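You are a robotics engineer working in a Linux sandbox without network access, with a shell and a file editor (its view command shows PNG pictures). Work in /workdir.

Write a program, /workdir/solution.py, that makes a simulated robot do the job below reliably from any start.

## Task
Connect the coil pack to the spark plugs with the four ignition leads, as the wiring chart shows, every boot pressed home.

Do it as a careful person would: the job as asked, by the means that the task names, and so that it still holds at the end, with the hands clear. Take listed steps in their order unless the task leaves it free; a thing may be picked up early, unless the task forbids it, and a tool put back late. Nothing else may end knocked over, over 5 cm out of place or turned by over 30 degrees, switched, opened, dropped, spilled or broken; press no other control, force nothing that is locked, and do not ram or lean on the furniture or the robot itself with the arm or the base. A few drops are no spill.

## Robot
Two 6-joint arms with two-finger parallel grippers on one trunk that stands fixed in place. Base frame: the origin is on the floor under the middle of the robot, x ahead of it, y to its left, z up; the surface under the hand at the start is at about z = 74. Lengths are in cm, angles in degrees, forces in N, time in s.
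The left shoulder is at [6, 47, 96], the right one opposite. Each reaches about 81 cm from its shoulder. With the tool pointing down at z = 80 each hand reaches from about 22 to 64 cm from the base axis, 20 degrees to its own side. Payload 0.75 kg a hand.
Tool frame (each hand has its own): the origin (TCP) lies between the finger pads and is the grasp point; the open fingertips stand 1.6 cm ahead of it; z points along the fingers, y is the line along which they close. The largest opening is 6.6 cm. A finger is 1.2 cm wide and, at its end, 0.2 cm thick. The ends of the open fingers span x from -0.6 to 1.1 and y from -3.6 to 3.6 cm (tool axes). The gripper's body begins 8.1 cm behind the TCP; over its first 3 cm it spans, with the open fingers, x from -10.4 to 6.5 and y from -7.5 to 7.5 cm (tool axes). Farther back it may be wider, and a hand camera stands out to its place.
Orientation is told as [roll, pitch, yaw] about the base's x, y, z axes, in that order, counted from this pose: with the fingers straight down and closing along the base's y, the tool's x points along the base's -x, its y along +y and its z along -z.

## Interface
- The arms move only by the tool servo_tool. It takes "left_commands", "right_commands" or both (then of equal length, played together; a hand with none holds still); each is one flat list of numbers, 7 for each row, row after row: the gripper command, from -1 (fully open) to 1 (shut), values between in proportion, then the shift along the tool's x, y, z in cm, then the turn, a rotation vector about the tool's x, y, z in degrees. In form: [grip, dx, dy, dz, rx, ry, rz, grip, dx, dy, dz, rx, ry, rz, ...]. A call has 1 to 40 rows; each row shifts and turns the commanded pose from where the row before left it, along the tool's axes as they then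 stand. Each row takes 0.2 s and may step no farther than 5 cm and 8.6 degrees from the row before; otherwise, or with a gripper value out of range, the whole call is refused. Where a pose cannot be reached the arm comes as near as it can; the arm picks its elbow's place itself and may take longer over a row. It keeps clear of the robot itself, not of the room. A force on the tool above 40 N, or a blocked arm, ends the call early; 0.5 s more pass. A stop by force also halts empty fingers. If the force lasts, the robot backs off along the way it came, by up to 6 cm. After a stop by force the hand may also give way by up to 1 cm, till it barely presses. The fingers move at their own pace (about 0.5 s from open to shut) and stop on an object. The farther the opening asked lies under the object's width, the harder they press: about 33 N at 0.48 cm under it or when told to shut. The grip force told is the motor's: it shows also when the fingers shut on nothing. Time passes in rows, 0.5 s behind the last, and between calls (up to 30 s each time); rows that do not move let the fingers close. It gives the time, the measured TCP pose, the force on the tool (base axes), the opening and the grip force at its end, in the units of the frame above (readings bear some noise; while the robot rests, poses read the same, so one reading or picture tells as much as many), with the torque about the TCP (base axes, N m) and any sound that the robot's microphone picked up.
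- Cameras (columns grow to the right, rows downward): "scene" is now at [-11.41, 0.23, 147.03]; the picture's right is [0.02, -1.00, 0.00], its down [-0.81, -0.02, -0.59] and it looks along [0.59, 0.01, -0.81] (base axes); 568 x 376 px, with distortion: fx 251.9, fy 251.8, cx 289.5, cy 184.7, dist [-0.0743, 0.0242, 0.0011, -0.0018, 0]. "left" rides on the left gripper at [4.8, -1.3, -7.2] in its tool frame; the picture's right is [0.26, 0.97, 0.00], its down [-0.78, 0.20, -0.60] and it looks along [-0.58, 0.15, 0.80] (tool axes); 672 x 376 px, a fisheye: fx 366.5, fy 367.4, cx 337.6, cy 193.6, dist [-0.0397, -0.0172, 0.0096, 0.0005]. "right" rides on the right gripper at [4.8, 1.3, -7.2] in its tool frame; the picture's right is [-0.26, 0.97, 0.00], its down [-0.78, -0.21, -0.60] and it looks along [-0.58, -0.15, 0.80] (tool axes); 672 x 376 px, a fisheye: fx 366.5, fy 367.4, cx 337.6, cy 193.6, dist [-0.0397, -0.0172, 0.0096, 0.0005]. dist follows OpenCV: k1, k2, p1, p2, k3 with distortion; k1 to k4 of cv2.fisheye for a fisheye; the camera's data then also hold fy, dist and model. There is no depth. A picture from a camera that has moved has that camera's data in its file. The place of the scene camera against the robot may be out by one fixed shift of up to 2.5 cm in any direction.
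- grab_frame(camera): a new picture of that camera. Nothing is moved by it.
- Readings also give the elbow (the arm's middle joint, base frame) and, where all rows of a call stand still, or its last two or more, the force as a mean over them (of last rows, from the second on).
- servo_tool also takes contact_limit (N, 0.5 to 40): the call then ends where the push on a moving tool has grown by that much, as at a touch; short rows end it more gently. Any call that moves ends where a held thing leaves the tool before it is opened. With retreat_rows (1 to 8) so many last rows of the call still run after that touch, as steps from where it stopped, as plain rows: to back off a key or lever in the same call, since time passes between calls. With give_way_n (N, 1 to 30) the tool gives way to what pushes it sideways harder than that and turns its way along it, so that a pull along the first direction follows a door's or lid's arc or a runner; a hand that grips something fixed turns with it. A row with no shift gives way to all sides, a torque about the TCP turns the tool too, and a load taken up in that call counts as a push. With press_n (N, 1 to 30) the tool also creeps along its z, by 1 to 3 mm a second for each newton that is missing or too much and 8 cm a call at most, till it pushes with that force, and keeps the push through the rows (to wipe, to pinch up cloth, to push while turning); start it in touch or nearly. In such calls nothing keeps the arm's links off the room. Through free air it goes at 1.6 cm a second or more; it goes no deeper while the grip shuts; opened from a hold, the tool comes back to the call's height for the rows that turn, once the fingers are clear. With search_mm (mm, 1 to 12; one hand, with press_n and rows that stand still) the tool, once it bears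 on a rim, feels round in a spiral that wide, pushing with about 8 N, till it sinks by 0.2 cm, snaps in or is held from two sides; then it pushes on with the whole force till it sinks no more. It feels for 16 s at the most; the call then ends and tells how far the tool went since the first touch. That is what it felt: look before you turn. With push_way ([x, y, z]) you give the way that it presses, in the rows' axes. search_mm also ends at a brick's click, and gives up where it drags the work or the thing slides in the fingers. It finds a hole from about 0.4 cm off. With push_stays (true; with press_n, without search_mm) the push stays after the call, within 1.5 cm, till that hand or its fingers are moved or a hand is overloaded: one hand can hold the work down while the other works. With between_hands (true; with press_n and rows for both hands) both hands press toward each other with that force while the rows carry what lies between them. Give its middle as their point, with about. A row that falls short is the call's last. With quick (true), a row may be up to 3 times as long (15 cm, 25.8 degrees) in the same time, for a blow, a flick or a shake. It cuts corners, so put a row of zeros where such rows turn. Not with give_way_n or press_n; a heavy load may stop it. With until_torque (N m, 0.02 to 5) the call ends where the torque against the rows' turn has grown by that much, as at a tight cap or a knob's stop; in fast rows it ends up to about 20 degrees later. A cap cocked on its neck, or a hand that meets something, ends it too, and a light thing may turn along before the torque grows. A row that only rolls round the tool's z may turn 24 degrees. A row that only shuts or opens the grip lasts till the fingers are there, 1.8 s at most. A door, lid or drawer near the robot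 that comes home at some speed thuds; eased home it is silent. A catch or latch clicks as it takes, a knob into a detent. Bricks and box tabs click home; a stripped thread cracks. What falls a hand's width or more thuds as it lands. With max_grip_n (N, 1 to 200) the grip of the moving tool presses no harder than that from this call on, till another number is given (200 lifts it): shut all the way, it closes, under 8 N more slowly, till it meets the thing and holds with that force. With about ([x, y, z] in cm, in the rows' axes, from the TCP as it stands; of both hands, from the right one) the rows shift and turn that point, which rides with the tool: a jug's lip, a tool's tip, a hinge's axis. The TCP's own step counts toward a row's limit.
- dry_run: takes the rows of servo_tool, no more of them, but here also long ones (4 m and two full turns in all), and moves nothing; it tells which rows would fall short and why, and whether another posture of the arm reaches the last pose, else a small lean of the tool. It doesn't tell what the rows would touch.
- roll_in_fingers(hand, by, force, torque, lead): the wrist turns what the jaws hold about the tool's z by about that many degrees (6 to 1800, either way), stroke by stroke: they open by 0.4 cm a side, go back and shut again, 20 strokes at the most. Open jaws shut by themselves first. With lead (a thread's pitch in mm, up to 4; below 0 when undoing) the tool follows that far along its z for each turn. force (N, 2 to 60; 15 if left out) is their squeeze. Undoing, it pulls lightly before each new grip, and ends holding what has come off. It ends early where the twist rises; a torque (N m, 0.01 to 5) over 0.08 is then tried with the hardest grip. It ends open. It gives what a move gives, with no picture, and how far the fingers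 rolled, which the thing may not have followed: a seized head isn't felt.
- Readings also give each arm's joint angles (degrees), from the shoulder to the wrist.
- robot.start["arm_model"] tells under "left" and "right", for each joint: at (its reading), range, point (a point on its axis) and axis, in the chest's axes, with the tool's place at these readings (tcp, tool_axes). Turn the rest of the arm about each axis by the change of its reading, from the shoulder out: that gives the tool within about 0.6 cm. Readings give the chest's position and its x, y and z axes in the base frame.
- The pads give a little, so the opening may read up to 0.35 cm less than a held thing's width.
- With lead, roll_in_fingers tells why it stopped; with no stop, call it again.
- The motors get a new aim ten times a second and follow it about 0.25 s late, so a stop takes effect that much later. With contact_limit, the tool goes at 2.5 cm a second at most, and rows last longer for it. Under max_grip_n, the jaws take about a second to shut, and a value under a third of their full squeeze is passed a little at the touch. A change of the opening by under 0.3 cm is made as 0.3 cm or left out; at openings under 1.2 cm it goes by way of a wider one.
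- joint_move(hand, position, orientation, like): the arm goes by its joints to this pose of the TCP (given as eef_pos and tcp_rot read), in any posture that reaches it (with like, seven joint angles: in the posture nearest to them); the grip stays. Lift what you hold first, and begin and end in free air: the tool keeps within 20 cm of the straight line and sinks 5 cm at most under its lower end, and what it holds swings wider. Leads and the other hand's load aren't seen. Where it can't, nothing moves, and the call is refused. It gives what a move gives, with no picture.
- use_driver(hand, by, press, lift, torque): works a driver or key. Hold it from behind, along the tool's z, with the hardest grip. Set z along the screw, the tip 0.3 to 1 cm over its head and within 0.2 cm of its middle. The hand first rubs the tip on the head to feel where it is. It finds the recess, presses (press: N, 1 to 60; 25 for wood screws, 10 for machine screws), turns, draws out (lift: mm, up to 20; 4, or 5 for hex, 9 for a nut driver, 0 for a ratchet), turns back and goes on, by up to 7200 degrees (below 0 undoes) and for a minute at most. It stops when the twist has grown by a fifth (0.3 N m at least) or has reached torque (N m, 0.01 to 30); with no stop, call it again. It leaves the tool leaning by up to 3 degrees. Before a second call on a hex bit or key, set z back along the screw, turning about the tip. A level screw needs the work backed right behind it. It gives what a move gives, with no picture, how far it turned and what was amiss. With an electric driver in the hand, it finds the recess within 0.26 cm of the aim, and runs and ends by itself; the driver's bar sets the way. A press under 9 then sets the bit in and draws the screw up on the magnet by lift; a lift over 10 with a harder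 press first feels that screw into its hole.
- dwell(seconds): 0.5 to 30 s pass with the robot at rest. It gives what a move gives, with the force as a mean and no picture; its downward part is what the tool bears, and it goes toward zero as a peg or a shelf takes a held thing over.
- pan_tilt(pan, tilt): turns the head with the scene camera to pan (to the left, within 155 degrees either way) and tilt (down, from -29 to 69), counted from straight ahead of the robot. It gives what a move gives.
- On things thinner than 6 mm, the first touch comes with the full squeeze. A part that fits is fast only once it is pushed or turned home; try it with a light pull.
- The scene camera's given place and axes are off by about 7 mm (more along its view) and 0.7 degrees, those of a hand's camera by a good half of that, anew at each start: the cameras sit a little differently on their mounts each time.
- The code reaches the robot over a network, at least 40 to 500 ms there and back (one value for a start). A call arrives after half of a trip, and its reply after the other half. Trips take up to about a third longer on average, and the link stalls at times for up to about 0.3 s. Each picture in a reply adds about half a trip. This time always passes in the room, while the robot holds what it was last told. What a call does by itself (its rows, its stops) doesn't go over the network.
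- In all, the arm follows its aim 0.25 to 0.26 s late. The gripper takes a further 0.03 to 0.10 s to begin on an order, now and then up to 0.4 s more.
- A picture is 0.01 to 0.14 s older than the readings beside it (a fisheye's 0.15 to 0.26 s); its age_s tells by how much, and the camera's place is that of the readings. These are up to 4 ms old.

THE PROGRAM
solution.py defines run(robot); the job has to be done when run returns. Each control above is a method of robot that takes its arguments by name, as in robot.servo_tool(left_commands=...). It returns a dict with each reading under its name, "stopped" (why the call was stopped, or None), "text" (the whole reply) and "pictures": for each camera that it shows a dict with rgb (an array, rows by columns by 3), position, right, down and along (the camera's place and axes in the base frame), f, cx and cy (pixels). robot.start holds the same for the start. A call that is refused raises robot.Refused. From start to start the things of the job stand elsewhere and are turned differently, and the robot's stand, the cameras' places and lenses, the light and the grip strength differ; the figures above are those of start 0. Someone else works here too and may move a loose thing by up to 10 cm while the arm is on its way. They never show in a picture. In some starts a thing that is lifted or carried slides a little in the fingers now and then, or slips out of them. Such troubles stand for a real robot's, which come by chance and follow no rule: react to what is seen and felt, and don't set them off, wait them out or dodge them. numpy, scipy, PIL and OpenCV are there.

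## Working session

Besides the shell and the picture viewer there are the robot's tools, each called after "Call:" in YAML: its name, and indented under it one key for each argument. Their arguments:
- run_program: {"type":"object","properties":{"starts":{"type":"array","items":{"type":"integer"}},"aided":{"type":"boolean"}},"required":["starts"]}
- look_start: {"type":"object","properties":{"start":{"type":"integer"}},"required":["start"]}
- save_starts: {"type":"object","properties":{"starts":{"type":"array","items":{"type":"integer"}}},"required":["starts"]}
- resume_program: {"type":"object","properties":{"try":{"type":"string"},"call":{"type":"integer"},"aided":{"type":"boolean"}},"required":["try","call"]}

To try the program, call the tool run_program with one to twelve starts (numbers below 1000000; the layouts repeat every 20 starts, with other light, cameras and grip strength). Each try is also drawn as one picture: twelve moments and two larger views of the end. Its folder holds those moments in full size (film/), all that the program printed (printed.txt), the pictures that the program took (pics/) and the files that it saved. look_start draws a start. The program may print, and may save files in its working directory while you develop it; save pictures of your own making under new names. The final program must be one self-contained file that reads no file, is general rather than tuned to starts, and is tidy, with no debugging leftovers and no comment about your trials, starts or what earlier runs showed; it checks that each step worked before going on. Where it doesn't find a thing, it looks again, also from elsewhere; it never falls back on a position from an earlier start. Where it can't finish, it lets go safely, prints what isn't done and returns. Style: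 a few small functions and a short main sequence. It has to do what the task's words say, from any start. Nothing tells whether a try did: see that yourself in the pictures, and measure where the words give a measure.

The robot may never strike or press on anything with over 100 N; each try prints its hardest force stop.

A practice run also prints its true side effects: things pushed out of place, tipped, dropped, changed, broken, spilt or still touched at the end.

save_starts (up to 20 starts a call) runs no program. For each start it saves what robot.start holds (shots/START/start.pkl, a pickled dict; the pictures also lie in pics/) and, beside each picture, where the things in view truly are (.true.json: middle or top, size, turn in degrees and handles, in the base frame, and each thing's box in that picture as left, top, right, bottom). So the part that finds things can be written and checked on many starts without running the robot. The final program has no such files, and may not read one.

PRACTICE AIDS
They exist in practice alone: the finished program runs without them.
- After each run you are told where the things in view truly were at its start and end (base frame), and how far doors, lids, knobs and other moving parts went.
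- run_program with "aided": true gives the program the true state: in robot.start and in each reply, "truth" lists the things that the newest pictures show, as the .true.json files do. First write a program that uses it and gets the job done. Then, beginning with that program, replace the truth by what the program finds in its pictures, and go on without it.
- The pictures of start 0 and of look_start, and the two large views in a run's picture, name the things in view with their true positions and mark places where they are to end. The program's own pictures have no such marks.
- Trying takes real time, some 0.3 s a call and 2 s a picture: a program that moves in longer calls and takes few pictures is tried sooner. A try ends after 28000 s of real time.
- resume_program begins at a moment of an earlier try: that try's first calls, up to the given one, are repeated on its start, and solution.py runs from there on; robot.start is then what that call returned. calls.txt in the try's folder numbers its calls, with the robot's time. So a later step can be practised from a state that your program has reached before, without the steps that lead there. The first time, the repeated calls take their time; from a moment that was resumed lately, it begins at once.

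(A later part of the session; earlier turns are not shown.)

```bash
cd /workdir; cat src/30_arm.py src/40_room.py
```

```text
# ---------------------------------------------------------------- the arms

FLANGE = np.array([[0.0, 0.0, 1.0], [0.0, 1.0, 0.0], [-1.0, 0.0, 0.0]])
MID_POSTURE = np.array([55.0, 25.0, 80.0, 0.0, 70.0, 20.0])
ERROR_DOUBT = np.r_[1.2, 1.0, 1.2, 3.0, 2.0, 3.0, [0.3] * 6, [0.4] * 3, [0.35] * 3]
SAG = np.array([0.0, -0.6, -0.2, 0.0, 0.0, 0.0])  # the lead that a joint needs against gravity
FRICTION = np.array([0.25, 0.55, 0.45, 0.25, 0.2, 0.3])  # and against its friction
WIDEST = 6.6
HAND_BOXES = np.array([[[-2.3, -7.7, -10], [2.3, 7.7, -7.5]], [[2.3, -2.5, -9.5], [6.5, 2.5, -7.2]],
                       [[-10.4, -3, -13.5], [0, 3, -10]], [[-3.5, -3.5, -22], [3.5, 3.5, -10]]])
HAND_POINTS = np.vstack([grid(*map(np.linspace, low, high, np.int_((high - low) / 3.2) + 2)) for low, high in HAND_BOXES])
FINGER = np.array([[1.6, -0.5, 1.1, 0.25], [0, -0.9, 1.5, 0.9], [-1.5, -1.4, 1.9, 1.6], [-3, -2, 2.4, 2.3],
                   [-5.3, -2.7, 3.1, 2.8]])  # sections: z, from x, to x, thickness


def finger_sections(z):
    return [np.interp(-z, -FINGER[:, 0], FINGER[:, k]) for k in (1, 2, 3)]


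def finger_points(opening):
    """Points along the edges of both fingers, in the tool frame."""
    z = np.array([1.6, 0.8, 0, -1, -2, -3.2, -4.5, -6])
    x0, x1, thick = finger_sections(z)
    return np.vstack([np.column_stack([x, side * (opening / 2 + out * thick), z])
                      for side in (-1, 1) for x in (x0, (x0 + x1) / 2, x1) for out in (0, 1)])


def finger_boxes(opening, slices):
    """Both fingers as stacks of boxes in the tool frame."""
    z = 1.6 - 9.1 * np.linspace(0, 1, slices + 1) ** 1.5
    x0, x1, thick = finger_sections((z[1:] + z[:-1]) / 2)
    inner = np.full(slices, opening / 2)
    return np.vstack([np.transpose([[x0, y0, z[1:]], [x1, y1, z[:-1]]], (2, 0, 1))
                      for y0, y1 in ((inner, inner + thick), (-inner - thick, -inner))])


class Arm:
    """One arm. Its poses and joint angles q are the true ones: readings corrected by the calibration."""

    def __init__(self, robot, side):
        model = robot.start["arm_model"][side]
        points = np.array(model["point"])
        upper = points[3] - points[1]
        self.robot, self.side, self.sign = robot, side, 1 if side == "left" else -1
        self.mirror = np.array([-self.sign, 1, 1, -self.sign, 1, -self.sign])
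        self.shoulder = points[1] + robot.start["chest position"]
        self.lengths = norm(upper), norm(points[5] - points[3]), norm(model["tcp"] - points[5])
        self.bend = np.degrees(np.arctan2(norm(upper[:2]), upper[2])) * np.sign(upper[0]) - model["at"][1]
        self.limits = np.delete(model["range"], 2, 0) + np.array([7, -7])
        self.errors = np.zeros(18)  # joint offsets, joint slopes, the camera's turn and shift on its mount
        self.reading, self.opening = robot.start, WIDEST
        self.aim = self.read_pose()
        self.field = View(robot.start["pictures"][side])  # the camera's field of view, in the tool frame
        self.field.T = self.mount = inv(self.aim) @ self.field.T
        self.field.block(np.eye(4), finger_boxes(WIDEST - 0.3, 20))
        self.taken_at = None  # where the thing in the fingers was picked up

    def chain(self, q):
        """The elbow, the wrist and the tool's pose."""
        a = np.moveaxis(q * self.mirror, -1, 0)
        base = spin(2, a[0])
        elbow = self.shoulder + (base @ spin(1, a[1] + self.bend - 90))[..., 0] * self.lengths[0]
        fore = base @ spin(1, a[1] + a[2] - 90)
        wrist = elbow + fore[..., 0] * self.lengths[1]
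        hand = fore @ spin(0, a[3]) @ spin(1, a[4]) @ spin(0, a[5])
        return elbow, wrist, pose(hand @ FLANGE, wrist + hand[..., 0] * self.lengths[2])

    def tool(self, q):
        return self.chain(q)[2]

    def solve(self, T):
        """The joint angles for a pose, with the elbow up and the wrist bent forward; a stretched arm if too far."""
        upper, fore, hand = self.lengths
        x, y, z = np.moveaxis(apply(T, [0, 0, -hand]) - self.shoulder, -1, 0)
        fold = np.arccos(np.clip((x * x + y * y + z * z - upper ** 2 - fore ** 2) / (2 * upper * fore), -1, 1))
        lean = np.arctan2(np.hypot(x, y), z) - np.arctan2(fore * np.sin(fold), upper + fore * np.cos(fold))
        swing, lean, fold = np.degrees([np.arctan2(y, x), lean, fold])
        M = transposed(spin(2, swing) @ spin(1, lean + fold - 90)) @ T[..., :3, :3] @ FLANGE.T
        M = np.moveaxis(M, (-2, -1), (0, 1))
        wrist = np.arctan2(M[1, 0], -M[2, 0]), np.arccos(np.clip(M[0, 0], -1, 1)), np.arctan2(M[0, 1], M[0, 2])
        return np.stack([swing, lean - self.bend, fold + self.bend, *np.degrees(wrist)], -1) * self.mirror

    def ease(self, q):
        """How many degrees the joints are from their limits and from a stretched elbow or wrist."""
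        inside = np.minimum(q - self.limits[:, 0], self.limits[:, 1] - q).min(-1)
        return np.minimum.reduce([inside, q[..., 2] - 27, q[..., 4] - 12, 150 - q[..., 2]])

    def slip(self, q, errors=None):
        """What the true joint angles have beyond their readings."""
        errors = self.errors if errors is None else errors
        return errors[:6] + errors[6:12] * np.radians(q - MID_POSTURE)

    def camera(self, q_read, errors=None):
        errors = self.errors if errors is None else errors
        return self.tool(q_read + self.slip(q_read, errors)) @ self.mount @ nudge(errors[12:])

    def read(self, name):
        return self.reading[f"{self.side}_{name}"]

    def read_pose(self):
        R = Rotation.from_euler("xyz", self.read("tcp_rot"), degrees=True).as_matrix()
        return pose(R @ TOOL_DOWN, self.read("eef_pos"))

    @property
    def q(self):
        q = self.solve(self.read_pose())
        return q + self.slip(q)

    @property
    def T(self):
        return self.tool(self.q)

    def relax(self):
        """Sets the commanded pose to where the arm is, which ends any push."""
        self.aim = self.read_pose()
        angles = Rotation.from_matrix(self.aim[:3, :3] @ TOOL_DOWN).as_euler("xyz", degrees=True)
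        self.reading = self.robot.joint_move(hand=self.side, position=self.aim[:3, 3].tolist(),
                                             orientation=angles.tolist(), like=self.read("joint angles"))

    def send(self, poses, **options):
        """Plays commanded poses, one a row."""
        rows = []
        for B in poses:
            d = gap(self.aim, B)
            n = int(max(1, np.ceil(norm(d[:3]) / 8.4), np.ceil(norm(d[3:]) / 4.8)))
            start = self.aim
            for k in range(1, n + 1):
                step = gap(self.aim, start @ nudge(d * k / n))
                rows.append([1 - 2 * self.opening / WIDEST, *step[3:], *step[:3]])
                self.aim = start @ nudge(d * k / n)
        for i in range(0, len(rows), 40):
            commands = {self.side + "_commands": np.ravel(rows[i:i + 40]).tolist()}
            self.reading = self.robot.servo_tool(**commands, **options)
            stopped = self.reading["stopped"]
            if stopped:
                self.relax()
                raise Trouble(f"the {self.side} arm was stopped ({stopped})")

    def follow(self, path, **options):
        """Runs through true joint angles, leading each joint by what it trails."""
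        lead = SAG + FRICTION * np.tanh(np.diff([self.q, *path], axis=0) / 0.15)
        self.send(self.tool(path - self.slip(path - self.slip(path)) + lead), **options)

    def line(self, T, step=2.0, **options):
        self.follow(self.solve(between(self.T, T, step)), **options)

    def fingers(self, opening):
        self.opening = opening
        self.send([self.aim] * 2)

    def correct(self, point, goal, R, fine=0.03):
        """One command that takes a point of the tool frame to the goal, with a lead against the joints' friction."""
        q, read, ordered = self.q, self.solve(self.read_pose()), self.solve(self.aim)
        need = self.solve(pose(R, goal - R @ point)) - q
        need[3:] *= np.abs(need[3:]) > 0.4
        need[:3] = 0
        here = apply(self.tool(q + need), point)
        J = (apply(self.tool(q + need + np.eye(6)[:3]), point) - here).T
        need[:3] = np.linalg.solve(J, goal - here)
        least = SAG + 0.6 * FRICTION * np.sign(need)
        lead = np.where(need > 0, np.maximum(ordered - read, least), np.minimum(ordered - read, least))
        moves = np.abs(need) * np.r_[norm(J, axis=0), 1, 1, 1] > fine
        self.send([self.tool(np.where(moves, read + need + lead, ordered))])

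    def settle(self, point, goal, R, within, tries=8):
        """Works a point of the tool frame onto the goal. Returns how far off it stays."""
        for _ in range(tries):
            if norm(goal - apply(self.T, point)) < within:
                break
            self.correct(point, goal, R, within / 2)
        return norm(goal - apply(self.T, point))

    def press(self, force, rows=12):
        """Pushes straight down, giving way sideways. Tells whether something snapped."""
        self.send([self.aim] * rows, press_n=force, push_way=(-UP @ self.aim[:3, :3]).tolist(), give_way_n=1)
        self.aim = self.read_pose()
        return "snap" in str(self.reading.get("heard"))


# ---------------------------------------------------------------- moving about and looking

class Cell:
    """The robot and what it knows of the room."""

    def __init__(self, robot):
        self.robot = robot
        self.arms = [Arm(robot, "left"), Arm(robot, "right")]
        self.random = np.random.default_rng(0)
        self.engine = self.chart = None
        self.sightings = []
        self.fitted = {}  # the leads on the engine, by well
        self.loose = {arm: [] for arm in self.arms}  # the leads that lie about
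        self.home = set()
        self.mind()

    def other(self, arm):
        return self.arms[arm is self.arms[0]]

    def mind(self, **exceptions):
        """Makes the known leads the obstacles."""
        leads = itertools.chain(self.fitted.values(), *self.loose.values())
        self.obstacles = cKDTree(np.vstack([np.zeros(3)] + [lead.points(**exceptions) for lead in leads]))

    def from_things(self, points):
        """Each point's distance from the engine and the chart; from anywhere the chart may be, till it is found."""
        local = apply(inv(self.engine), points)
        if self.chart is None:
            chart = np.maximum(0.85 * (8.5 - local[..., 0]) + 0.4 * local[..., 2], np.abs(local[..., 1]) - 36)
            chart = np.maximum(chart, local[..., 2] - 28)
        else:
            chart = box_distance(apply(inv(self.chart), points), CHART_BOX) - 0.7
        return np.minimum(box_distance(local, ENGINE_BOXES), chart)

    def from_room(self, points):
        return np.minimum(self.from_things(points), points[..., 2] - TABLE)

    def from_leads(self, points, reach=4):
        return np.minimum(self.obstacles.query(points, distance_upper_bound=reach)[0], reach) - CABLE_RADIUS

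    def from_arm(self, arm, points):
        elbow, wrist, T = arm.chain(arm.q)
        hand = box_distance(apply(inv(T), points), np.vstack([HAND_BOXES, finger_boxes(arm.read("width"), 2)]))
        share = np.clip(dot(points - elbow, wrist - elbow) / dot(wrist - elbow, wrist - elbow), 0, 1)
        return np.minimum(hand, norm(points - elbow - share * (wrist - elbow), axis=-1) - 4.5)

    def clearances(self, arm, q, opening, load=None):
        """How far the fingers (with their load) and the rest of the hand stay from solid things, and all from leads."""
        elbow, wrist, T = arm.chain(q)
        fingers = apply(T, finger_points(opening) if load is None else np.vstack([finger_points(opening), load]))
        body = np.concatenate([apply(T, HAND_POINTS), np.linspace(elbow, wrist, 7, axis=-2) - 4 * UP], -2)
        solid = [np.minimum(self.from_room(p), self.from_arm(self.other(arm), p) - 2).min(-1) for p in (fingers, body)]
        return np.stack([*solid, self.from_leads(np.concatenate([fingers, body], -2)).min(-1)], -1)

    def route(self, arm, goal, load=None, strain=None):
        """A way to the goal in joint space, bent to keep clear of things; None if there is none."""
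        start, wanted = arm.q, np.array([2.5, 3.0, 2.0])
        least = np.minimum(self.clearances(arm, np.array([start, goal]), arm.opening, load).min(0), wanted)

        def way(bends, steps):
            t = np.linspace(0, 1, steps + 1)[:, None]
            bend = (bends[..., None, :6] * (1 - t) + bends[..., None, 6:] * t) * np.abs(np.sin(np.pi * t)) ** 0.8
            return start + (goal - start) * t + bend

        def judge(q):
            clear, T = self.clearances(arm, q, arm.opening, load), arm.tool(q)
            faults = short(clear, wanted) ** 2 @ [2, 2, 1] + 0.3 * short(arm.ease(q), 3) ** 2 + (strain(T) if strain else 0)
            lengths = norm(np.diff(T[..., :3, 3], axis=-2), axis=-1) + 0.1 * norm(np.diff(q, axis=-2), axis=-1)
            return ((0.3 + faults[..., 1:] + faults[..., :-1]) * lengths).sum(-1), clear.min(-2), arm.ease(q).min(-1)

        best, spread = np.zeros(12), np.tile([16, 14, 22, 0, 15, 0], 2)
        _, clear, ease = judge(way(best, 24))
        if (clear < least - 0.1).any() or ease < 0 or strain:
            for _ in range(5):
                bends = best + spread * np.vstack([np.zeros(12), self.random.normal(size=(50, 12))])
                elite = bends[np.argsort(judge(way(bends, 14))[0])[:8]]
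                best, spread = elite[0], 0.35 * spread + 0.5 * elite.std(0)
            _, clear, ease = judge(way(best, 30))
        if (clear[:2] < np.minimum(least[:2], 1.2) - 0.4).any() or ease < min(-4, arm.ease(start) - 1):
            return None
        fine = way(best, 200)
        effort = np.maximum(norm(np.diff(arm.tool(fine)[:, :3, 3], axis=0), axis=-1) / 3.5,
                            np.abs(np.diff(fine, axis=0)).max(-1) / 7).cumsum() * (1 if load is None else 1.5)
        shares = (1 - np.cos(np.linspace(0, np.pi, int(1.25 * effort[-1]) + 3)[1:])) / 2
        return fine[1:][np.searchsorted(effort / effort[-1], shares)]

    def travel(self, arm, goal, **options):
        path = self.route(arm, goal, **options)
        if path is None:
            raise Trouble(f"the {arm.side} arm finds no way to {arm.tool(goal)[:3, 3].round()}")
        arm.follow(path)

    def resting(self, arm):
        return arm.solve(pose(spin(2, -20 * arm.sign) @ TOOL_DOWN, [29, 40 * arm.sign, 104]))

    def rest(self, arm):
        if np.abs(arm.q - self.resting(arm)).max() > 6:
            self.travel(arm, self.resting(arm))

    def snapshot(self, arm):
        """A picture from a hand at rest, placed by the arm's joints."""
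        arm.send([arm.aim])
        view = View(self.robot.grab_frame(camera=arm.side)["pictures"][arm.side])
        view.q_read = arm.solve(view.T @ inv(arm.mount))
        view.T = arm.camera(view.q_read)
        view.block(arm.T, finger_boxes(arm.read("width") + 0.2 * (arm.opening == 0), 20))
        return view

    def look(self, arm, anchor=True):
        """A picture from a hand that knows what is hidden in it; placed by the engine's marks where these show."""
        view, other = self.snapshot(arm), self.other(arm)
        view.block(other.T, np.vstack([HAND_BOXES, finger_boxes(other.read("width"), 12)]))
        view.block(self.engine, ENGINE_BOXES)
        if self.chart is not None:
            view.block(self.chart, CHART_BOX)
        if anchor:
            register(view, self.engine, rough=False)
        return view

    def aimed(self, arm, target, azimuth, elevation, roll, distance):
        """The joint angles that point the hand's camera at a target."""
        R = spin(2, azimuth) @ spin(1, elevation)
        eye = target - R[..., 0] * np.expand_dims(distance, -1)
        R = R @ spin(0, roll) @ FLANGE @ spin(2, 90 + 15 * arm.sign) @ spin(0, -8)
        return arm.solve(pose(R, eye) @ inv(arm.mount @ nudge(arm.errors[12:])))

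    def safe_to_look(self, arm, q):
        q = q[arm.ease(q) > 3]
        return q[(self.clearances(arm, q, WIDEST) > [4.5, 4.5, 3.5]).all(-1)]

    def go_to_first(self, arm, postures):
        """Moves the open hand to the first of the postures that it finds a way to."""
        arm.opening = WIDEST
        path = next((p for p in (self.route(arm, q) for q in postures[:4]) if p is not None), None)
        if path is not None:
            arm.follow(path)
        return path is not None

    def viewpoints(self, arm, targets, distance):
        """Postures to look from, and what each would tell about the places of the targets."""
        n, draw = 1500, self.random.uniform
        aims = targets.mean(0) + (self.random.choice(targets, n) - targets.mean(0)) * draw(0, 0.6, (n, 1))
        q = self.aimed(arm, aims + draw(-0.12, 0.12, (n, 3)) * distance, draw(-150, 60, n) * arm.sign, draw(12, 88, n),
                       draw(-50, 50, n), distance * draw(1, 1.35, n))
        q = self.safe_to_look(arm, q)[:220]
        T = arm.tool(q)
        pixels, _, seen = arm.field.sight(apply(inv(T), targets))
        seen &= (np.abs(pixels / arm.field.size - 0.5) < 0.46).all(-1)
        eyes = apply(T, arm.mount[:3, 3])[:, None]
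        rays = (targets[:, None] + unit(eyes - targets)[:, :, None] * np.arange(1.6, 18, 1.1)[:, None])[seen]
        clear = np.minimum(self.from_things(rays), self.from_arm(self.other(arm), rays)).min(-1) > 0
        weights = seen * 1.0
        weights[seen] = clear * np.where(self.from_leads(rays, 1.2).min(-1) > 0.45, 1, 0.1)
        return q, knowledge(eyes, targets, weights)

    def watch(self, arms, targets, count, distance, earlier=()):
        """Takes that many more pictures, each from where it tells most about the places of the targets."""
        views = list(earlier)
        for _ in range(count):
            known = 0.05 * np.eye(3) + sum(knowledge(view.eye, targets, view.sight(targets)[2]) for view in views)
            choices = []
            for arm in arms:
                q, news = self.viewpoints(arm, targets, distance)
                gain = np.linalg.slogdet(known + news)[1].mean(-1) - 0.002 * np.abs(q - arm.q).max(-1)
                choices.append((gain.max(initial=-99), arm, q[np.argsort(-gain)]))
            for _, arm, q in sorted(choices, key=lambda choice: -choice[0]):
                if self.go_to_first(arm, q):
                    views.append(self.look(arm))
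                    break
        return views

    def calibrate(self, arm):
        """Takes a picture of the engine, and fits the engine's pose and both arms' errors to all such pictures."""
        view = self.snapshot(arm)
        covariance = register(view, self.engine, rough=True)
        if covariance is None:
            return
        weight = np.linalg.cholesky(inv(covariance + np.diag([0.1] * 3 + [0.05] * 3) ** 2)).T
        self.sightings.append((arm, view.q_read, inv(self.engine) @ view.T, weight))

        def unpack(x):
            return pose(spin(2, x[0]), [x[1], x[2], TABLE]), dict(zip(self.arms, x[3:].reshape(2, -1)))

        def misfit(x):
            E, errors = unpack(x)
            seen = [W @ gap(E @ local, a.camera(q, errors[a])) for a, q, local, W in self.sightings]
            return np.r_[np.ravel(seen), x[3:] / np.tile(ERROR_DOUBT, 2)]

        x = np.r_[turn_of(self.engine[:3, :3])[2], self.engine[:2, 3], self.arms[0].errors, self.arms[1].errors]
        self.engine, errors = unpack(least_squares(misfit, x, loss="soft_l1", f_scale=2, max_nfev=8, x_scale="jac").x)
        for a in self.arms:
            a.errors = errors[a]


def knowledge(eye, targets, weights):
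    """What a look from the eye tells about each target's place: much across the line of sight, nothing along it."""
    ray = unit(targets - eye)[..., None]
    return (np.eye(3) - ray * transposed(ray)) * (weights * (30 / norm(targets - eye, axis=-1)) ** 2)[..., None, None]


def find_engine(cell):
    """Clears the head's view and finds the engine roughly."""
    for arm in cell.arms:
        arm.relax()
        arm.line(arm.tool(cell.resting(arm)), step=3)
    for tilt in (52, 45, 60):
        cell.robot.pan_tilt(pan=0, tilt=tilt)
        cell.engine = spot_engine(View(cell.robot.grab_frame(camera="scene")["pictures"]["scene"]))
        if cell.engine is not None:
            return
    raise Trouble("the engine is not in sight")


def calibrate_arms(cell):
    """Lets each hand look at the engine from many sides, which tells how far its readings are off."""
    changes = grid((0, -12, 12, -25, 25), (0, -10, 10, -20), (0, -25, 25), (0, 4, 8))
    changes = changes[np.argsort(norm(changes / [12, 10, 25, 4], axis=-1))]
    for arm in cell.arms:
        for wish in ((25, 55, 0), (55, 35, 0), (60, 65, 70), (90, 60, 30), (-10, 40, 0), (0, 70, -60), (30, 28, -30)):
            angles = (np.r_[wish, 28] + changes) * [-arm.sign, 1, -arm.sign, 1]
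            if cell.go_to_first(arm, cell.safe_to_look(arm, cell.aimed(arm, apply(cell.engine, [-7, 0, 5]), *angles.T))):
                cell.calibrate(arm)
        cell.rest(arm)
        if sum(sighting[0] is arm for sighting in cell.sightings) < 4:
            raise Trouble(f"the {arm.side} hand's camera does not find the engine")


def find_wiring(cell):
    """Reads from the chart which tower belongs to each well."""
    x, y = apply(cell.engine, [12, 0, 0])[:2]
    for attempt, shift in enumerate((3, 0, 10, 0, -16, 0, 12, 0)):
        C, arm = chart_pose(x, y + shift, 0), cell.arms[attempt % 2]
        angles = grid(np.arange(-40, 41, 10), (25, 33, 41), (-25, 0, 25), (34, 38, 42))
        angles = angles[np.argsort(norm((angles - [0, 30, 0, 38]) / [15, 10, 15, 6], axis=-1))]
        if cell.go_to_first(arm, cell.safe_to_look(arm, cell.aimed(arm, apply(C, [0, -3, 16]), *angles.T))):
            view = cell.look(arm)
            cell.rest(arm)
            pixels, places = white_dots(view, C)
            result = read_chart(view, pixels, places, C)
            if result:
                wiring, cell.chart = result
                return wiring
            if len(places) >= 3:
                y = apply(C, places.mean(0) + [0, 3.3, 0])[1]
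    raise Trouble("the wiring chart cannot be read")
```

```bash
cd /workdir; cat src/50_hand.py src/60_job.py; cat dev/spy.py dev/hooks.py dev/exp12.py
```

```text
# ---------------------------------------------------------------- taking, carrying and plugging in a boot

def pinched(kind, tilt, depth):
    """A boot in the tool frame, held that deep with the fingers tilted toward its tip."""
    way = spin(1, -tilt)[:, 0]
    return Boot(kind, np.array([0.35, 0, depth]) + kind.grip * way, way)


def placements(held, tip, way, step=5):
    """All the tool poses that give the held boot this tip and way."""
    def frame(axis):
        across = np.linalg.svd(axis[None])[2][1]
        return np.column_stack([axis, across, np.cross(axis, across)])

    R = frame(way) @ spin(0, np.arange(0, 360, step)) @ frame(held.way).T
    return pose(R, tip - R @ held.tip)


def backed(T, by):
    return T @ pose(np.eye(3), [0, 0, -by])


def awkwardness(cell, arm, stages):
    """A cost for each of the candidates that pass through these stages (poses, opening); infinite if one cannot."""
    postures = [arm.solve(T) for T, _ in stages]
    ease = np.min([arm.ease(q) for q in postures], 0)
    cost, able = np.full(len(ease), np.inf), ease > 0
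    clear = np.min([cell.clearances(arm, q[able], opening) for q, (_, opening) in zip(postures, stages)], 0)
    faults = short(clear, [0.05, 1.6, 1.0]) ** 2 @ [30, 2, 3] + short(ease[able], 13) ** 2 / 30
    cost[able] = np.where((clear > [-0.15, 0.5, -1]).all(-1), faults + 30 * short(clear[:, 2], 0.1), np.inf)
    return cost


def berth(cell, arm, held, hole, hanging=None):
    """The best tool pose with the held boot home in the hole, and its cost. What hangs beside it must find a footing."""
    T = placements(held, hole - held.kind.depth * UP, -UP)
    shut, loose = 2 * held.kind.radius, 2 * held.kind.radius + 0.9
    cost = awkwardness(cell, arm, [(T, loose), (backed(T, 4), loose), (backed(T, 8), loose),
                                   (shifted(T, (held.kind.depth + 3) * UP), shut)])
    if hanging is not None:
        foot = apply(inv(cell.engine) @ T, hanging)[:, :2]
        from_wells = np.min([norm(foot - well[:2], axis=-1) for well in WELLS.values()], 0)
        cost += np.minimum((short([3.6, 12.5], np.abs(foot)) ** 2).sum(-1) + short(from_wells, 3) ** 2, 10)
    return T[cost.argmin()], cost.min()


def approach(T, boot):
    """The way from a grasp back to where the hand comes from."""
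    z = T[..., :3, 2]
    return unit(0.6 * UP - unit(z - boot.way * dot(z, boot.way)))


@dataclass(eq=False)
class Grasp:
    arm: Arm
    T: np.ndarray
    held: Boot
    cost: float


def plan_grasp(cell, arm, lead, boot, hole):
    """The grasp of a boot that best suits both its place and the hole."""
    kind, best = boot.kind, Grasp(arm, None, None, np.inf)
    for tilt, depth in itertools.product(kind.tilts, (0.7, 1.2)):
        held = pinched(kind, tilt, depth)
        T = placements(held, boot.tip, boot.way)
        back = approach(T, boot)
        cell.mind(but=boot)
        cost = awkwardness(cell, arm, [(shifted(T, k * back), 2 * kind.radius + 1.4) for k in (0, 1.5, 3.5, 6)])
        cost += 0.02 * abs(tilt - kind.tilts[0]) + 3 * (depth - 0.7) + 3 * T[:, 2, 1] ** 2
        if cost.min() < best.cost:
            T = T[cost.argmin()]
            cell.mind(carried=boot)
            total = cost.min() + berth(cell, arm, held, hole)[1]
            best = min(best, Grasp(arm, T, held, total), key=lambda grasp: grasp.cost)
    cell.mind()
    return best


def look_again(cell, arm, boot):
    """The boot as the hand finds it from close by, or None if it is not where it was."""
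    view = cell.look(arm, anchor=False)
    ray = unit(boot.middle - view.eye)

    def prior(tips, ways):
        return -0.3 * ((tips - boot.kind.grip * ways - boot.middle) @ ray) ** 2 - 8 * ((ways - boot.way) @ ray) ** 2

    found = fit_boot([view, view], boot, 0.35, 5, prior)
    return found if found.score > 0.4 and norm(found.middle - boot.middle) < 1.2 else None


def take(cell, grasp, boot):
    """Closes the fingers on the boot."""
    arm, kind = grasp.arm, boot.kind
    back = approach(grasp.T, boot)
    arm.opening = 2 * kind.radius + 1.4
    cell.rest(cell.other(arm))
    cell.travel(arm, arm.solve(shifted(grasp.T, 6 * back)))
    found = look_again(cell, arm, boot)
    if found is None:
        raise Trouble(f"the {kind.name} boot is no longer where it was")
    shift = found.middle - boot.middle
    T = shifted(grasp.T, shift - UP * min(shift[2], 0) * (abs(boot.way[2]) < 0.5))
    arm.line(shifted(T, 2.5 * back), step=1.5)
    arm.settle(np.zeros(3), T[:3, 3] + 2.2 * back, T[:3, :3], 0.4)
    arm.line(shifted(T, 0.5 * back), step=0.8)
    arm.settle(np.zeros(3), T[:3, 3], T[:3, :3], 0.13)
    arm.fingers(0)
    arm.taken_at = arm.T
    check_grip(arm, kind)


def check_grip(arm, kind):
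    if not 1.05 * kind.radius < arm.read("width") < 2 * kind.radius + 0.3:
        raise Trouble(f"the {arm.side} hand does not hold the {kind.name} boot properly")


def let_go(cell, arm, opening):
    """Opens the fingers and draws the hand back."""
    arm.relax()
    arm.fingers(opening)
    arm.taken_at = None
    T = arm.T
    ways = unit(-T[:3, 2] + np.outer([0.15, 0.6, 2], UP))
    paths = [arm.solve(shifted(T, np.outer(np.arange(1, 8, 1.3), way))) for way in ways]
    arm.follow(max(paths, key=lambda q: min(arm.ease(q).min(), -2) + min(cell.clearances(arm, q[2:], opening)[:, :2].min(), 0.5)))


def carry(cell, arm, held, hole, height, load, hanging=None, strain=None):
    """Brings the held boot upright to that height over the hole."""
    T, cost = berth(cell, arm, held, hole, hanging)
    if np.isinf(cost):
        raise Trouble(f"the {arm.side} hand has no room to plug in the {held.kind.name} boot")
    cell.travel(arm, arm.solve(shifted(T, (held.kind.depth + height) * UP)), load=load, strain=strain)
    check_grip(arm, held.kind)


def measure(cell, arm, held, hole):
    """The boot's pose in the fingers, as seen by this hand and from two sides by the other."""
    guess, y = held.moved(arm.T), arm.T[:3, 1]
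    guess.squash = np.eye(3) - np.outer(y, y) * short(arm.read("width") / (2 * held.kind.radius - 0.15), 1)
    own = cell.look(arm)
    targets = np.vstack([guess.at(np.linspace(0, held.kind.depth + 0.3, 4)), hole + 0.5 * UP])
    views = cell.watch([cell.other(arm)], targets, 2, 21)
    views += [own] * (own.anchored or len(views) < 2)
    found = max((fit_boot(views, guess, *doubt) for doubt in ((0.15, 3), (0.5, 12))), key=lambda boot: boot.score)
    if found.score < 0.3:
        raise Trouble(f"the {held.kind.name} boot is not seen in the fingers")
    return found.moved(inv(arm.T))


def upright(arm, held):
    """The tool's orientation nearest to its present one that stands the held boot on its tip."""
    R = arm.T[:3, :3]
    return turn(np.degrees(np.cross(R @ held.way, -UP))) @ R


def enter(arm, held, hole):
    """Lowers the tip into the hole in small steps. Tells whether it went in."""
    R, stalls = upright(arm, held), 0
    arm.settle(held.tip, hole + 0.35 * UP, R, 0.08)
    for _ in range(14):
        off = apply(arm.T, held.tip) - hole
        step = 0.45 if off[2] < -0.4 else 0.22 if norm(off[:2]) < 0.1 or off[2] < -0.2 else 0
        arm.correct(held.tip, hole + (off[2] - step) * UP, R)
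        depth = -(apply(arm.T, held.tip) - hole)[2]
        stalls = stalls + 1 if step and depth + off[2] < 0.06 and depth > -0.2 else 0
        if stalls == 2 or depth > min(0.55 * held.kind.depth, 1.6):
            break
    arm.press(7, rows=6)
    return (hole - apply(arm.T, held.tip))[2] > 0.45


def press_home(arm, held, hole):
    """Presses harder and harder till the boot snaps in."""
    for force in (14, 20, 25, 28, 30, 30):
        if arm.press(force):
            return True
    return (hole - apply(arm.T, held.tip))[2] > held.kind.depth - 0.15


def plug_in(cell, arm, held, hole):
    """Lines up the held boot, which hovers over the hole, and presses it home. Returns its pose in the fingers."""
    for _ in range(5):
        found = measure(cell, arm, held, hole)
        surprise, held = norm(found.tip - held.tip) + 8 * norm(found.way - held.way), found
        R = upright(arm, held)
        arm.line(pose(R, hole + 1.3 * UP - R @ held.tip), step=0.8)
        check_grip(arm, held.kind)
        if surprise > 0.9:
            continue
        if enter(arm, held, hole):
            press_home(arm, held, hole)
            return held
        arm.relax()
        arm.line(shifted(arm.T, 2 * UP), step=0.8)
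    raise Trouble(f"the {held.kind.name} boot does not go into its hole")


# ---------------------------------------------------------------- the job

ORDER = "3241"  # the hands come from the sides, so the inner wells go first


def survey(cell, arm):
    """Finds the loose leads on this arm's side of the table."""
    area = grid(np.linspace(20, 62, 7), np.linspace(15, 55, 7) * arm.sign, [TABLE + 0.5])
    area = area[cell.from_things(area) > 0]
    low, high = area.min(0) - [10, 10, 0.5], area.max(0) + [10, 10, 4]
    views = cell.watch([arm], area, 3, 33)
    cloud = blue_cloud(views, low, high)
    if len(cloud) > 10:
        spots = cloud[best_apart(cloud, cloud[:, 0], 2.5, 40)]
        spots = np.vstack([spots, spots + 8 * unit(spots - cloud.mean(0)) * [1, 1, 0]])
        views = cell.watch([arm], spots[cell.from_things(spots) > 0], 3, 26, views)
    cloud = blue_cloud(views, low, high)
    greys = find_boots(views, GREY, cloud)
    cell.loose[arm] = [trace(views, black, greys) for black in find_boots(views, BLACK, cloud, 0.55)]
    cell.mind()
    return cell.loose[arm]


def pinned(lead, others):
    """Whether another lead lies across this one."""
    for other in others:
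        apart = other.course()[:, None] - lead.course()
        if other is not lead and ((norm(apart[..., :2], axis=-1) < 0.3) & (apart[..., 2] > -0.1)).any():
            return True
    return False


def fit_black(cell, well):
    """Fetches a lead from the table and plugs its black boot into the well."""
    hole = apply(cell.engine, WELLS[well])
    arm = cell.arms[int(WELLS[well][1] < 0)]
    cell.rest(cell.other(arm))
    leads = survey(cell, arm)
    options = [(plan_grasp(cell, arm, lead, lead.black, hole), lead) for lead in leads if not pinned(lead, leads)]
    options = [option for option in options if np.isfinite(option[0].cost)]
    if not options:
        raise Trouble(f"no lead can be taken on the {arm.side}")
    grasp, lead = min(options, key=lambda option: option[0].cost)
    take(cell, grasp, lead.black)
    cell.mind(carried=lead.black)
    load = lead.moved(inv(grasp.T))
    lifts = [shifted(arm.T, 15 * UP + k * unit((arm.shoulder - arm.T[:3, 3]) * [1, 1, 0])) for k in (0, 4, 8)]
    arm.line(max(lifts, key=lambda T: min(arm.ease(arm.solve(T)), 2)), step=1.5)
    check_grip(arm, BLACK)
    hanging = load.grey and load.grey.tip
    carry(cell, arm, grasp.held, hole + [0, 13 * arm.sign, 2], 3, load.points()[::3], hanging)
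    carry(cell, arm, grasp.held, hole, 2.5, load.points()[::3], hanging)
    cell.loose[arm] = [lead.moved(arm.T @ inv(grasp.T)) if other is lead else other for other in leads]
    cell.mind(aimed_at=cell.loose[arm][leads.index(lead)].black)
    plug_in(cell, arm, grasp.held, hole)
    cell.fitted[well] = cell.loose[arm].pop(leads.index(lead))
    cell.mind()
    let_go(cell, arm, 2 * BLACK.radius + 0.9)


def arch(black, grey):
    """The likely course of a cable between two upright boots."""
    t = np.linspace(0, 1, CABLE_LENGTH)[:, None]
    a, b = black.at(BLACK.length), grey.at(GREY.length)
    return a + (b - a) * t * t * (3 - 2 * t) + UP * 2 * t * (1 - t) * np.sqrt(max(31 ** 2 - norm(b - a) ** 2, 0))


def fit_grey(cell, well, tower):
    """Takes the grey boot of the lead in the well and plugs it into the tower."""
    lead, hole = cell.fitted[well], apply(cell.engine, TOWERS[tower])
    for arm in cell.arms:
        cell.rest(arm)
    grasp = min((plan_grasp(cell, arm, lead, lead.grey, hole) for arm in cell.arms), key=lambda grasp: grasp.cost)
    if np.isinf(grasp.cost):
        raise Trouble("the short grey boot cannot be taken")
    arm = grasp.arm
    take(cell, grasp, lead.grey)
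    cell.mind(carried=lead.grey)
    arm.line(shifted(arm.T, 2.5 * UP), step=0.8)
    load = np.vstack([grasp.held.points()[::3], grasp.held.at(np.arange(6.0, 10))])

    def strain(T):
        return short(23, norm(apply(T, load[-1]) - lead.black.at(BLACK.length + 3), axis=-1)) ** 2

    carry(cell, arm, grasp.held, hole, 2.5, load, strain=strain)
    lead.grey = grasp.held.moved(arm.T)
    lead.cable = arch(lead.black, lead.grey)
    cell.mind(aimed_at=lead.grey)
    plug_in(cell, arm, grasp.held, hole)
    cell.home.add(tower)
    let_go(cell, arm, 2 * GREY.radius + 0.9)


def in_hole(views, kind, hole):
    """The boot that stands in this hole, if any."""
    boots = [fit_boot(views, Boot(kind, hole - depth * UP, -UP), 0.2, 3) for depth in (kind.depth, 0.55 * kind.depth)]
    boot = max(boots, key=lambda boot: boot.score)
    return boot if boot.score > 0.3 else None


def inspect(cell, wiring, well):
    """Looks at the lead in this well."""
    lead = cell.fitted[well]
    targets = np.vstack([lead.cable[::3], lead.black.at([5.5, 6.5, 7.5])] + ([lead.grey.at([1.5, 2.5, 3.5, 4.5])] if lead.grey else []))
    views = cell.watch(cell.arms, targets, 4, 26)
    black = in_hole(views, BLACK, apply(cell.engine, WELLS[well]))
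    if wiring[well] in cell.home:
        greys = [in_hole(views, GREY, apply(cell.engine, TOWERS[wiring[well]]))]
    else:
        middle = apply(cell.engine, WELLS[well])
        greys = find_boots(views, GREY, blue_cloud(views, middle - [12, 12, 6], middle + [12, 12, 12]))
    cell.fitted[well] = trace(views, black, greys)
    cell.mind()


import pickle, time, traceback, os
np.set_printoptions(linewidth=220, suppress=True, precision=2)
LOG = []; SENT = []; STATES = {}; G = {}
_out = open('notes.txt', 'w')
def note(*a):
    r = G.get('robot')
    print('#%d t%.0f c%.0f' % (r.n, r.time, time.process_time()) if r else '', *a, file=_out, flush=True)
class Spy:
    def __init__(s, robot):
        s._r = robot; s.start = robot.start; s.Refused = robot.Refused; s.n = 0; s.truth = robot.start.get('truth'); s.time = 0; G['robot'] = s
    def __getattr__(s, name):
        f = getattr(s._r, name)
        def call(**kw):
            r = f(**kw); s.n += 1; s.truth = r.get('truth', s.truth); s.time = r.get('time', s.time)
            extra = {k: v for k, v in r.items() if not k.startswith(('left', 'right', 'chest', 'head')) and k not in ('text', 'truth', 'pictures', 'time', 'taken', 'stops so far') and not k.startswith('stopped in') and v}
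            odd = [l[:150] for l in r['text'].split('\n') if 'reach' in l or 'short' in l and 'grey' not in l]
            if extra or odd: note('   call', name, {k: v for k, v in kw.items() if not isinstance(v, list)}, extra, odd or '')
            return r
        return call
def wrap(owner, name, after):
    f = owner[name] if isinstance(owner, dict) else getattr(owner, name)
    def g(*a, **k):
        r = f(*a, **k); after(r, *a, **k); return r
    owner.__setitem__(name, g) if isinstance(owner, dict) else setattr(owner, name, g)
def plain(x):
    if isinstance(x, Boot): return dict(boot=x.kind is BLACK, tip=x.tip, way=x.way, score=x.score, squash=x.squash)
    if isinstance(x, Lead): return dict(lead=[plain(x.black), x.cable, plain(x.grey)])
    if isinstance(x, View): return x.index
    if isinstance(x, Arm): return x.side
    if isinstance(x, (list, tuple)): return [plain(y) for y in x]
    if isinstance(x, dict): return {plain(k): plain(v) for k, v in x.items()}
    return x
def unplain(x):
    if isinstance(x, dict) and 'boot' in x: return Boot(BLACK if x['boot'] else GREY, x['tip'], x['way'], x['score'], x['squash'])
    if isinstance(x, dict) and 'lead' in x: return Lead(*map(unplain, x['lead']))
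    if isinstance(x, list): return [unplain(y) for y in x]
    if isinstance(x, dict): return {k: unplain(v) for k, v in x.items()}
    return x
VIEWS = []
def _looked(view, cell, arm, **k):
    view.index = len(VIEWS)
    VIEWS.append({**view.__dict__, 'rgb': cv2.imencode('.jpg', view.rgb.astype(np.uint8), [cv2.IMWRITE_JPEG_QUALITY, 97, cv2.IMWRITE_JPEG_SAMPLING_FACTOR, cv2.IMWRITE_JPEG_SAMPLING_FACTOR_444])[1], 'depth': view.depth.astype(np.float16), 'tool': arm.T, 'side': arm.side, 'n': arm.robot.n, 'truth': arm.robot.truth})
wrap(Cell, 'look', _looked)
def _sent(r, self, poses, **options):
    SENT.append(dict(side=self.side, n=self.robot.n, rows=len(poses), before=self.solve(poses[-2]) if len(poses) > 1 else None, aim=self.solve(self.aim), read=self.solve(self.read_pose()), F=self.read('contact_force'), options=options, w=self.read('width')))
wrap(Arm, 'send', _sent)
def keep(tag, **kw): LOG.append(dict(tag=tag, n=G['robot'].n, **plain(kw)))
def state(cell): return plain(dict(engine=cell.engine, chart=cell.chart, errors=[a.errors for a in cell.arms], fitted=cell.fitted, loose=cell.loose, extra=getattr(cell, 'home', None), readings=[{k: v for k, v in a.reading.items() if k != 'pictures'} for a in cell.arms], aims=[a.aim for a in cell.arms], openings=[a.opening for a in cell.arms]))
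def dump(cell):
    pickle.dump(dict(log=LOG, sent=SENT, views=VIEWS, states=STATES, start={**cell.robot.start}, **state(cell)), open('log.pkl', 'wb'))
def truth_boots(truth):
    out = []
    for t in truth or []:
        if 'boot' in t['name']:
            a, b = np.radians([t['yaw'] + 90, t['tilt']])
            out.append(('black' if 'black' in t['name'] else 'grey', np.array(t['centre']), -np.array([np.cos(a) * np.sin(b), np.sin(a) * np.sin(b), np.cos(b)])))
    return out
def restore(robot, run, call):
    D = pickle.load(open(f'/workdir/runs/{run}/log.pkl', 'rb')); S = D['states'][call]
    now = robot.start; robot.start = D['start']; robot.n = call
    cell = Cell(robot); cell.engine, cell.chart = S['engine'], S['chart']
    cell.fitted = unplain(S['fitted']); cell.loose = {a: unplain(S['loose'][a.side]) for a in cell.arms}
    if S['extra'] is not None: cell.home = S['extra']
    for a, e, aim, o in zip(cell.arms, S['errors'], S['aims'], S['openings']):
        a.errors = e; a.reading = now; a.aim = aim; a.opening = o
    cell.mind()
    return cell
def bs(b): return 'None' if b is None else f"{b.kind.name[-5:]} {b.tip} {b.way} s{b.score:.2f}"
def ls(l): return f"[{bs(l.black)} -> {bs(l.grey)} n{len(l.cable)} top{l.cable[:,2].max():.0f}]"
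def hd(arm,T): z=T[:3,2];return f"head {np.degrees(np.arctan2(z[1],z[0])):.0f} pitch {-np.degrees(np.arcsin(z[2])):.0f} q{arm.solve(T).round()}"
def tr(kind,near):
    B=[b for b in truth_boots(G['robot'].truth) if b[0] in kind.name]
    if not B:return ''
    k,c,d=min(B,key=lambda b:norm(b[1]-near));return f"true {c+d*(3.5 if kind is BLACK else 2)-near} {d}"
g=globals()
wrap(g,'find_wiring',lambda r,cell:note('wiring',r,len(VIEWS),'engine',cell.engine[:2,3],'chart',cell.chart[:2,3],turn_of(cell.chart[:3,:3])[2].round()))
wrap(g,'survey',lambda r,cell,arm:(note('survey',len(VIEWS),*[ls(l)+str(pinned(l,r)) for l in r]),keep('survey',leads=r,upto=len(VIEWS))))
wrap(g,'plan_grasp',lambda r,cell,arm,lead,boot,hole:note(' plan',arm.side,'%.1f'%r.cost,'' if r.T is None else hd(arm,r.T)+f" {r.held.way} {r.held.middle[2]:.1f}"))
wrap(g,'look_again',lambda r,cell,arm,boot:(note(' again',len(VIEWS),None if r is None else f"{r.middle-boot.middle} {r.way-boot.way} {r.score:.2f}"),keep('again',boots=[boot,r],upto=len(VIEWS))))
wrap(g,'take',lambda r,cell,grasp,boot:note(' took',grasp.arm.T[:3,3]-grasp.T[:3,3],'w',grasp.arm.read('width'),grasp.arm.read('grasp_force')))
wrap(g,'carry',lambda r,cell,arm,held,hole,*a,**k:note(' carried',hd(arm,arm.T),apply(arm.T,held.tip)-hole,'w',arm.read('width')))
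wrap(g,'measure',lambda r,cell,arm,held,hole:(note(' measured',len(VIEWS),[int(v['anchored']) for v in VIEWS[-3:]],r.tip-held.tip,r.way-held.way,'%.2f'%r.score,'at',apply(arm.T,r.tip)-hole,arm.T[:3,:3]@r.way,tr(held.kind,hole)),keep('measure',boots=[r.moved(arm.T)],hole=hole,upto=len(VIEWS))))
wrap(g,'enter',lambda r,arm,held,hole:note(' entered',r,apply(arm.T,held.tip)-hole,arm.T[:3,:3]@held.way,arm.read('contact_force'),tr(held.kind,hole)))
wrap(g,'press_home',lambda r,arm,held,hole:note(' pressed',r,apply(arm.T,held.tip)-hole,arm.T[:3,:3]@held.way,arm.read('contact_force'),tr(held.kind,hole)))
wrap(g,'in_hole',lambda r,views,kind,hole:note(' in_hole',None if r is None else f"{r.tip-hole} {r.way} {r.score:.2f}"))
wrap(g,'inspect',lambda r,cell,*a:(note('inspected',len(VIEWS),ls(cell.fitted[a[-1]])),keep('inspect',leads=list(cell.fitted.values()),upto=len(VIEWS))))
def mark(cell): STATES[cell.robot.n]=state(cell)
def run(robot):
    robot=Spy(robot);cell=Cell(robot)
    try:
        find_engine(cell);calibrate_arms(cell)
        wiring=find_wiring(cell);mark(cell)
        for well in ORDER:
            fit_black(cell,well);inspect(cell,wiring,well);mark(cell)
            fit_grey(cell,well,wiring[well]);inspect(cell,wiring,well);mark(cell)
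        for arm in cell.arms: cell.rest(arm)
    except Exception: note(traceback.format_exc()[-900:])
    dump(cell)
```

```bash
cd /workdir; cat dev/load.py; cat dev/build.sh; cat tmp/last.sh; ls runs; ls runs/019_start8 runs/019_start8/pics | head -60; cat runs/019_start8/notes.txt | cut -c1-250 | tail -20
```

```text
import pickle,time,glob,sys,os
exec(''.join(open(f).read() for f in sorted(glob.glob('/workdir/src/[1-8]*.py'))))
np.set_printoptions(linewidth=200,suppress=True,precision=2)
def mk(d):
    v=View.__new__(View);v.__dict__.update(d);v.rgb=v.rgb.astype(np.float32);return v
def load(run):
    D=pickle.load(open(f'/workdir/runs/{run}/log.pkl','rb'))
    for l in D['log']:
        if 'view' in l:l['view']=mk(l['view'])
    return D
def save(name,im): cv2.imwrite(name,np.clip(im,0,255).astype(np.uint8)[...,::-1])
def gam(im,g=.6): return 255*(np.clip(im,0,255)/255)**g
def ortho(v,o,a,b,ra,rb,res,g=.6,lines=1):
    u=np.arange(ra[0]*res,ra[1]*res+1)/res;w=np.arange(rb[0]*res,rb[1]*res+1)/res
    im=np.ascontiguousarray(gam(sample(v.rgb,v.pixels(o+u[None,:,None]*a+w[:,None,None]*b)),g)).astype(np.uint8)
    if lines:
        for i in range(int(np.ceil(ra[0])),int(ra[1])+1):
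            for j in range(int(np.ceil(rb[0])),int(rb[1])+1):
                if i%lines==0 and j%lines==0: cv2.circle(im,(int((i-ra[0])*res),int((j-rb[0])*res)),2 if i==0 or j==0 else 1,(0,255,0) if i%5 and j%5 else (255,0,0),-1)
    return im
def tile(ims,cols):
    H=max(i.shape[0] for i in ims)+2;W=max(i.shape[1] for i in ims)+2
    ims=[np.pad(i,((0,H-i.shape[0]),(0,W-i.shape[1]),(0,0))) for i in ims]
    while len(ims)%cols: ims.append(np.zeros_like(ims[0]))
    return np.vstack([np.hstack(ims[i:i+cols]) for i in range(0,len(ims),cols)])
def tboots(truth):
    out=[]
    for t in truth:
        if 'boot' in t['name']:
            a,b=np.radians([t['yaw']+90,t['tilt']]);d=-np.array([np.cos(a)*np.sin(b),np.sin(a)*np.sin(b),np.cos(b)])
            if abs(t['tilt']-90)<20 and d[0]>0: d=d*[-1,-1,1]
            out.append(('black' if 'black' in t['name'] else 'grey',np.array(t['centre']),d))
    return out
S16=[0,6,9,11,14,15,17,18,19,4,8,13]
def prep(v,T,op,E,other=None):
    v.depth=np.full(v.size[::-1]//4,999,np.float32);v.block(T,finger_boxes(op,20));v.block(E,ENGINE_BOXES)
    if other is not None: v.block(other[0],np.vstack([HAND_BOXES,finger_boxes(other[1],12)]))
    return v
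def drawboot(im,v,b,c=(255,255,0)):
    s=unit(np.cross(b.way,b.middle-v.eye))
    for t0,t1,r in b.kind.sections:
        cv2.polylines(im,[(v.pixels(np.array([b.at(t0)+r*s,b.at(t1)+r*s,b.at(t1)-r*s,b.at(t0)-r*s]))*16).astype(np.int32)],True,c,1,cv2.LINE_AA,4)
def pic(v,boots=(),cables=(),cloud=(),g=.6):
    im=np.ascontiguousarray(gam(v.rgb,g)).astype(np.uint8)
    for b in boots:drawboot(im,v,b)
    for k,c in enumerate(cables):cv2.polylines(im,[(v.pixels(c)*16).astype(np.int32)],False,[(255,0,0),(0,255,0),(255,0,255),(255,128,0)][k%4],1,cv2.LINE_AA,4)
    if len(cloud):
        for p in v.pixels(cloud):cv2.circle(im,tuple(p.astype(int).tolist()),1,(255,255,255),-1)
    return np.ascontiguousarray(im[::-1,::-1]) if v.fisheye else im
cd /workdir; cat src/[1-8]*.py dev/spy.py dev/hooks.py dev/$1.py > solution.py; cd tmp; python -c "exec(open('../solution.py').read())"
R=$(ls -d /workdir/runs/*/ | tail -1); echo $R; cut -c1-${W:-250} $R/notes.txt
002_start1
003_start0
004_start0
004_start3
004_start9
005_start0
006_start0
007_start0
008_start0
009_start0
010_start0
011_start0
012_start0
013_start0
014_start0
015_start0
016_start0
016_start11
016_start13
016_start14
016_start15
016_start17
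016_start18
016_start19
016_start4
016_start6
016_start8
016_start9
017_start0
018_start10
018_start4
018_start8
019_start8
runs/019_start8:
calls.txt
film
film.png
log.pkl
notes.txt
pics
printed.txt
solution.py

runs/019_start8/pics:
000_left.json
000_left.png
000_right.json
000_right.png
000_scene.json
000_scene.png
007_scene.json
007_scene.png
010_left.json
010_left.png
014_left.json
014_left.png
018_left.json
018_left.png
022_left.json
022_left.png
026_left.json
026_left.png
030_left.json
030_left.png
034_left.json
034_left.png
040_right.json
040_right.png
044_right.json
044_right.png
048_right.json
048_right.png
052_right.json
052_right.png
056_right.json
056_right.png
060_right.json
060_right.png
064_right.json
064_right.png
069_left.json
069_left.png
075_right.json
075_right.png
080_left.json
080_left.png
085_right.json
085_right.png
090_left.json
090_left.png
095_right.json
095_right.png
100_left.json
#82 t188 c9 Traceback (most recent call last):
  File "solution.py", line 1439, in run
    wiring=find_wiring(cell);mark(cell)
  File "solution.py", line 1370, in g
    r = f(*a, **k); after(r, *a, **k); return r
  File "solution.py", line 1031, in find_wiring
    raise Trouble("the wiring chart cannot be read")
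<run_path>.Trouble: the wiring chart cannot be read
```

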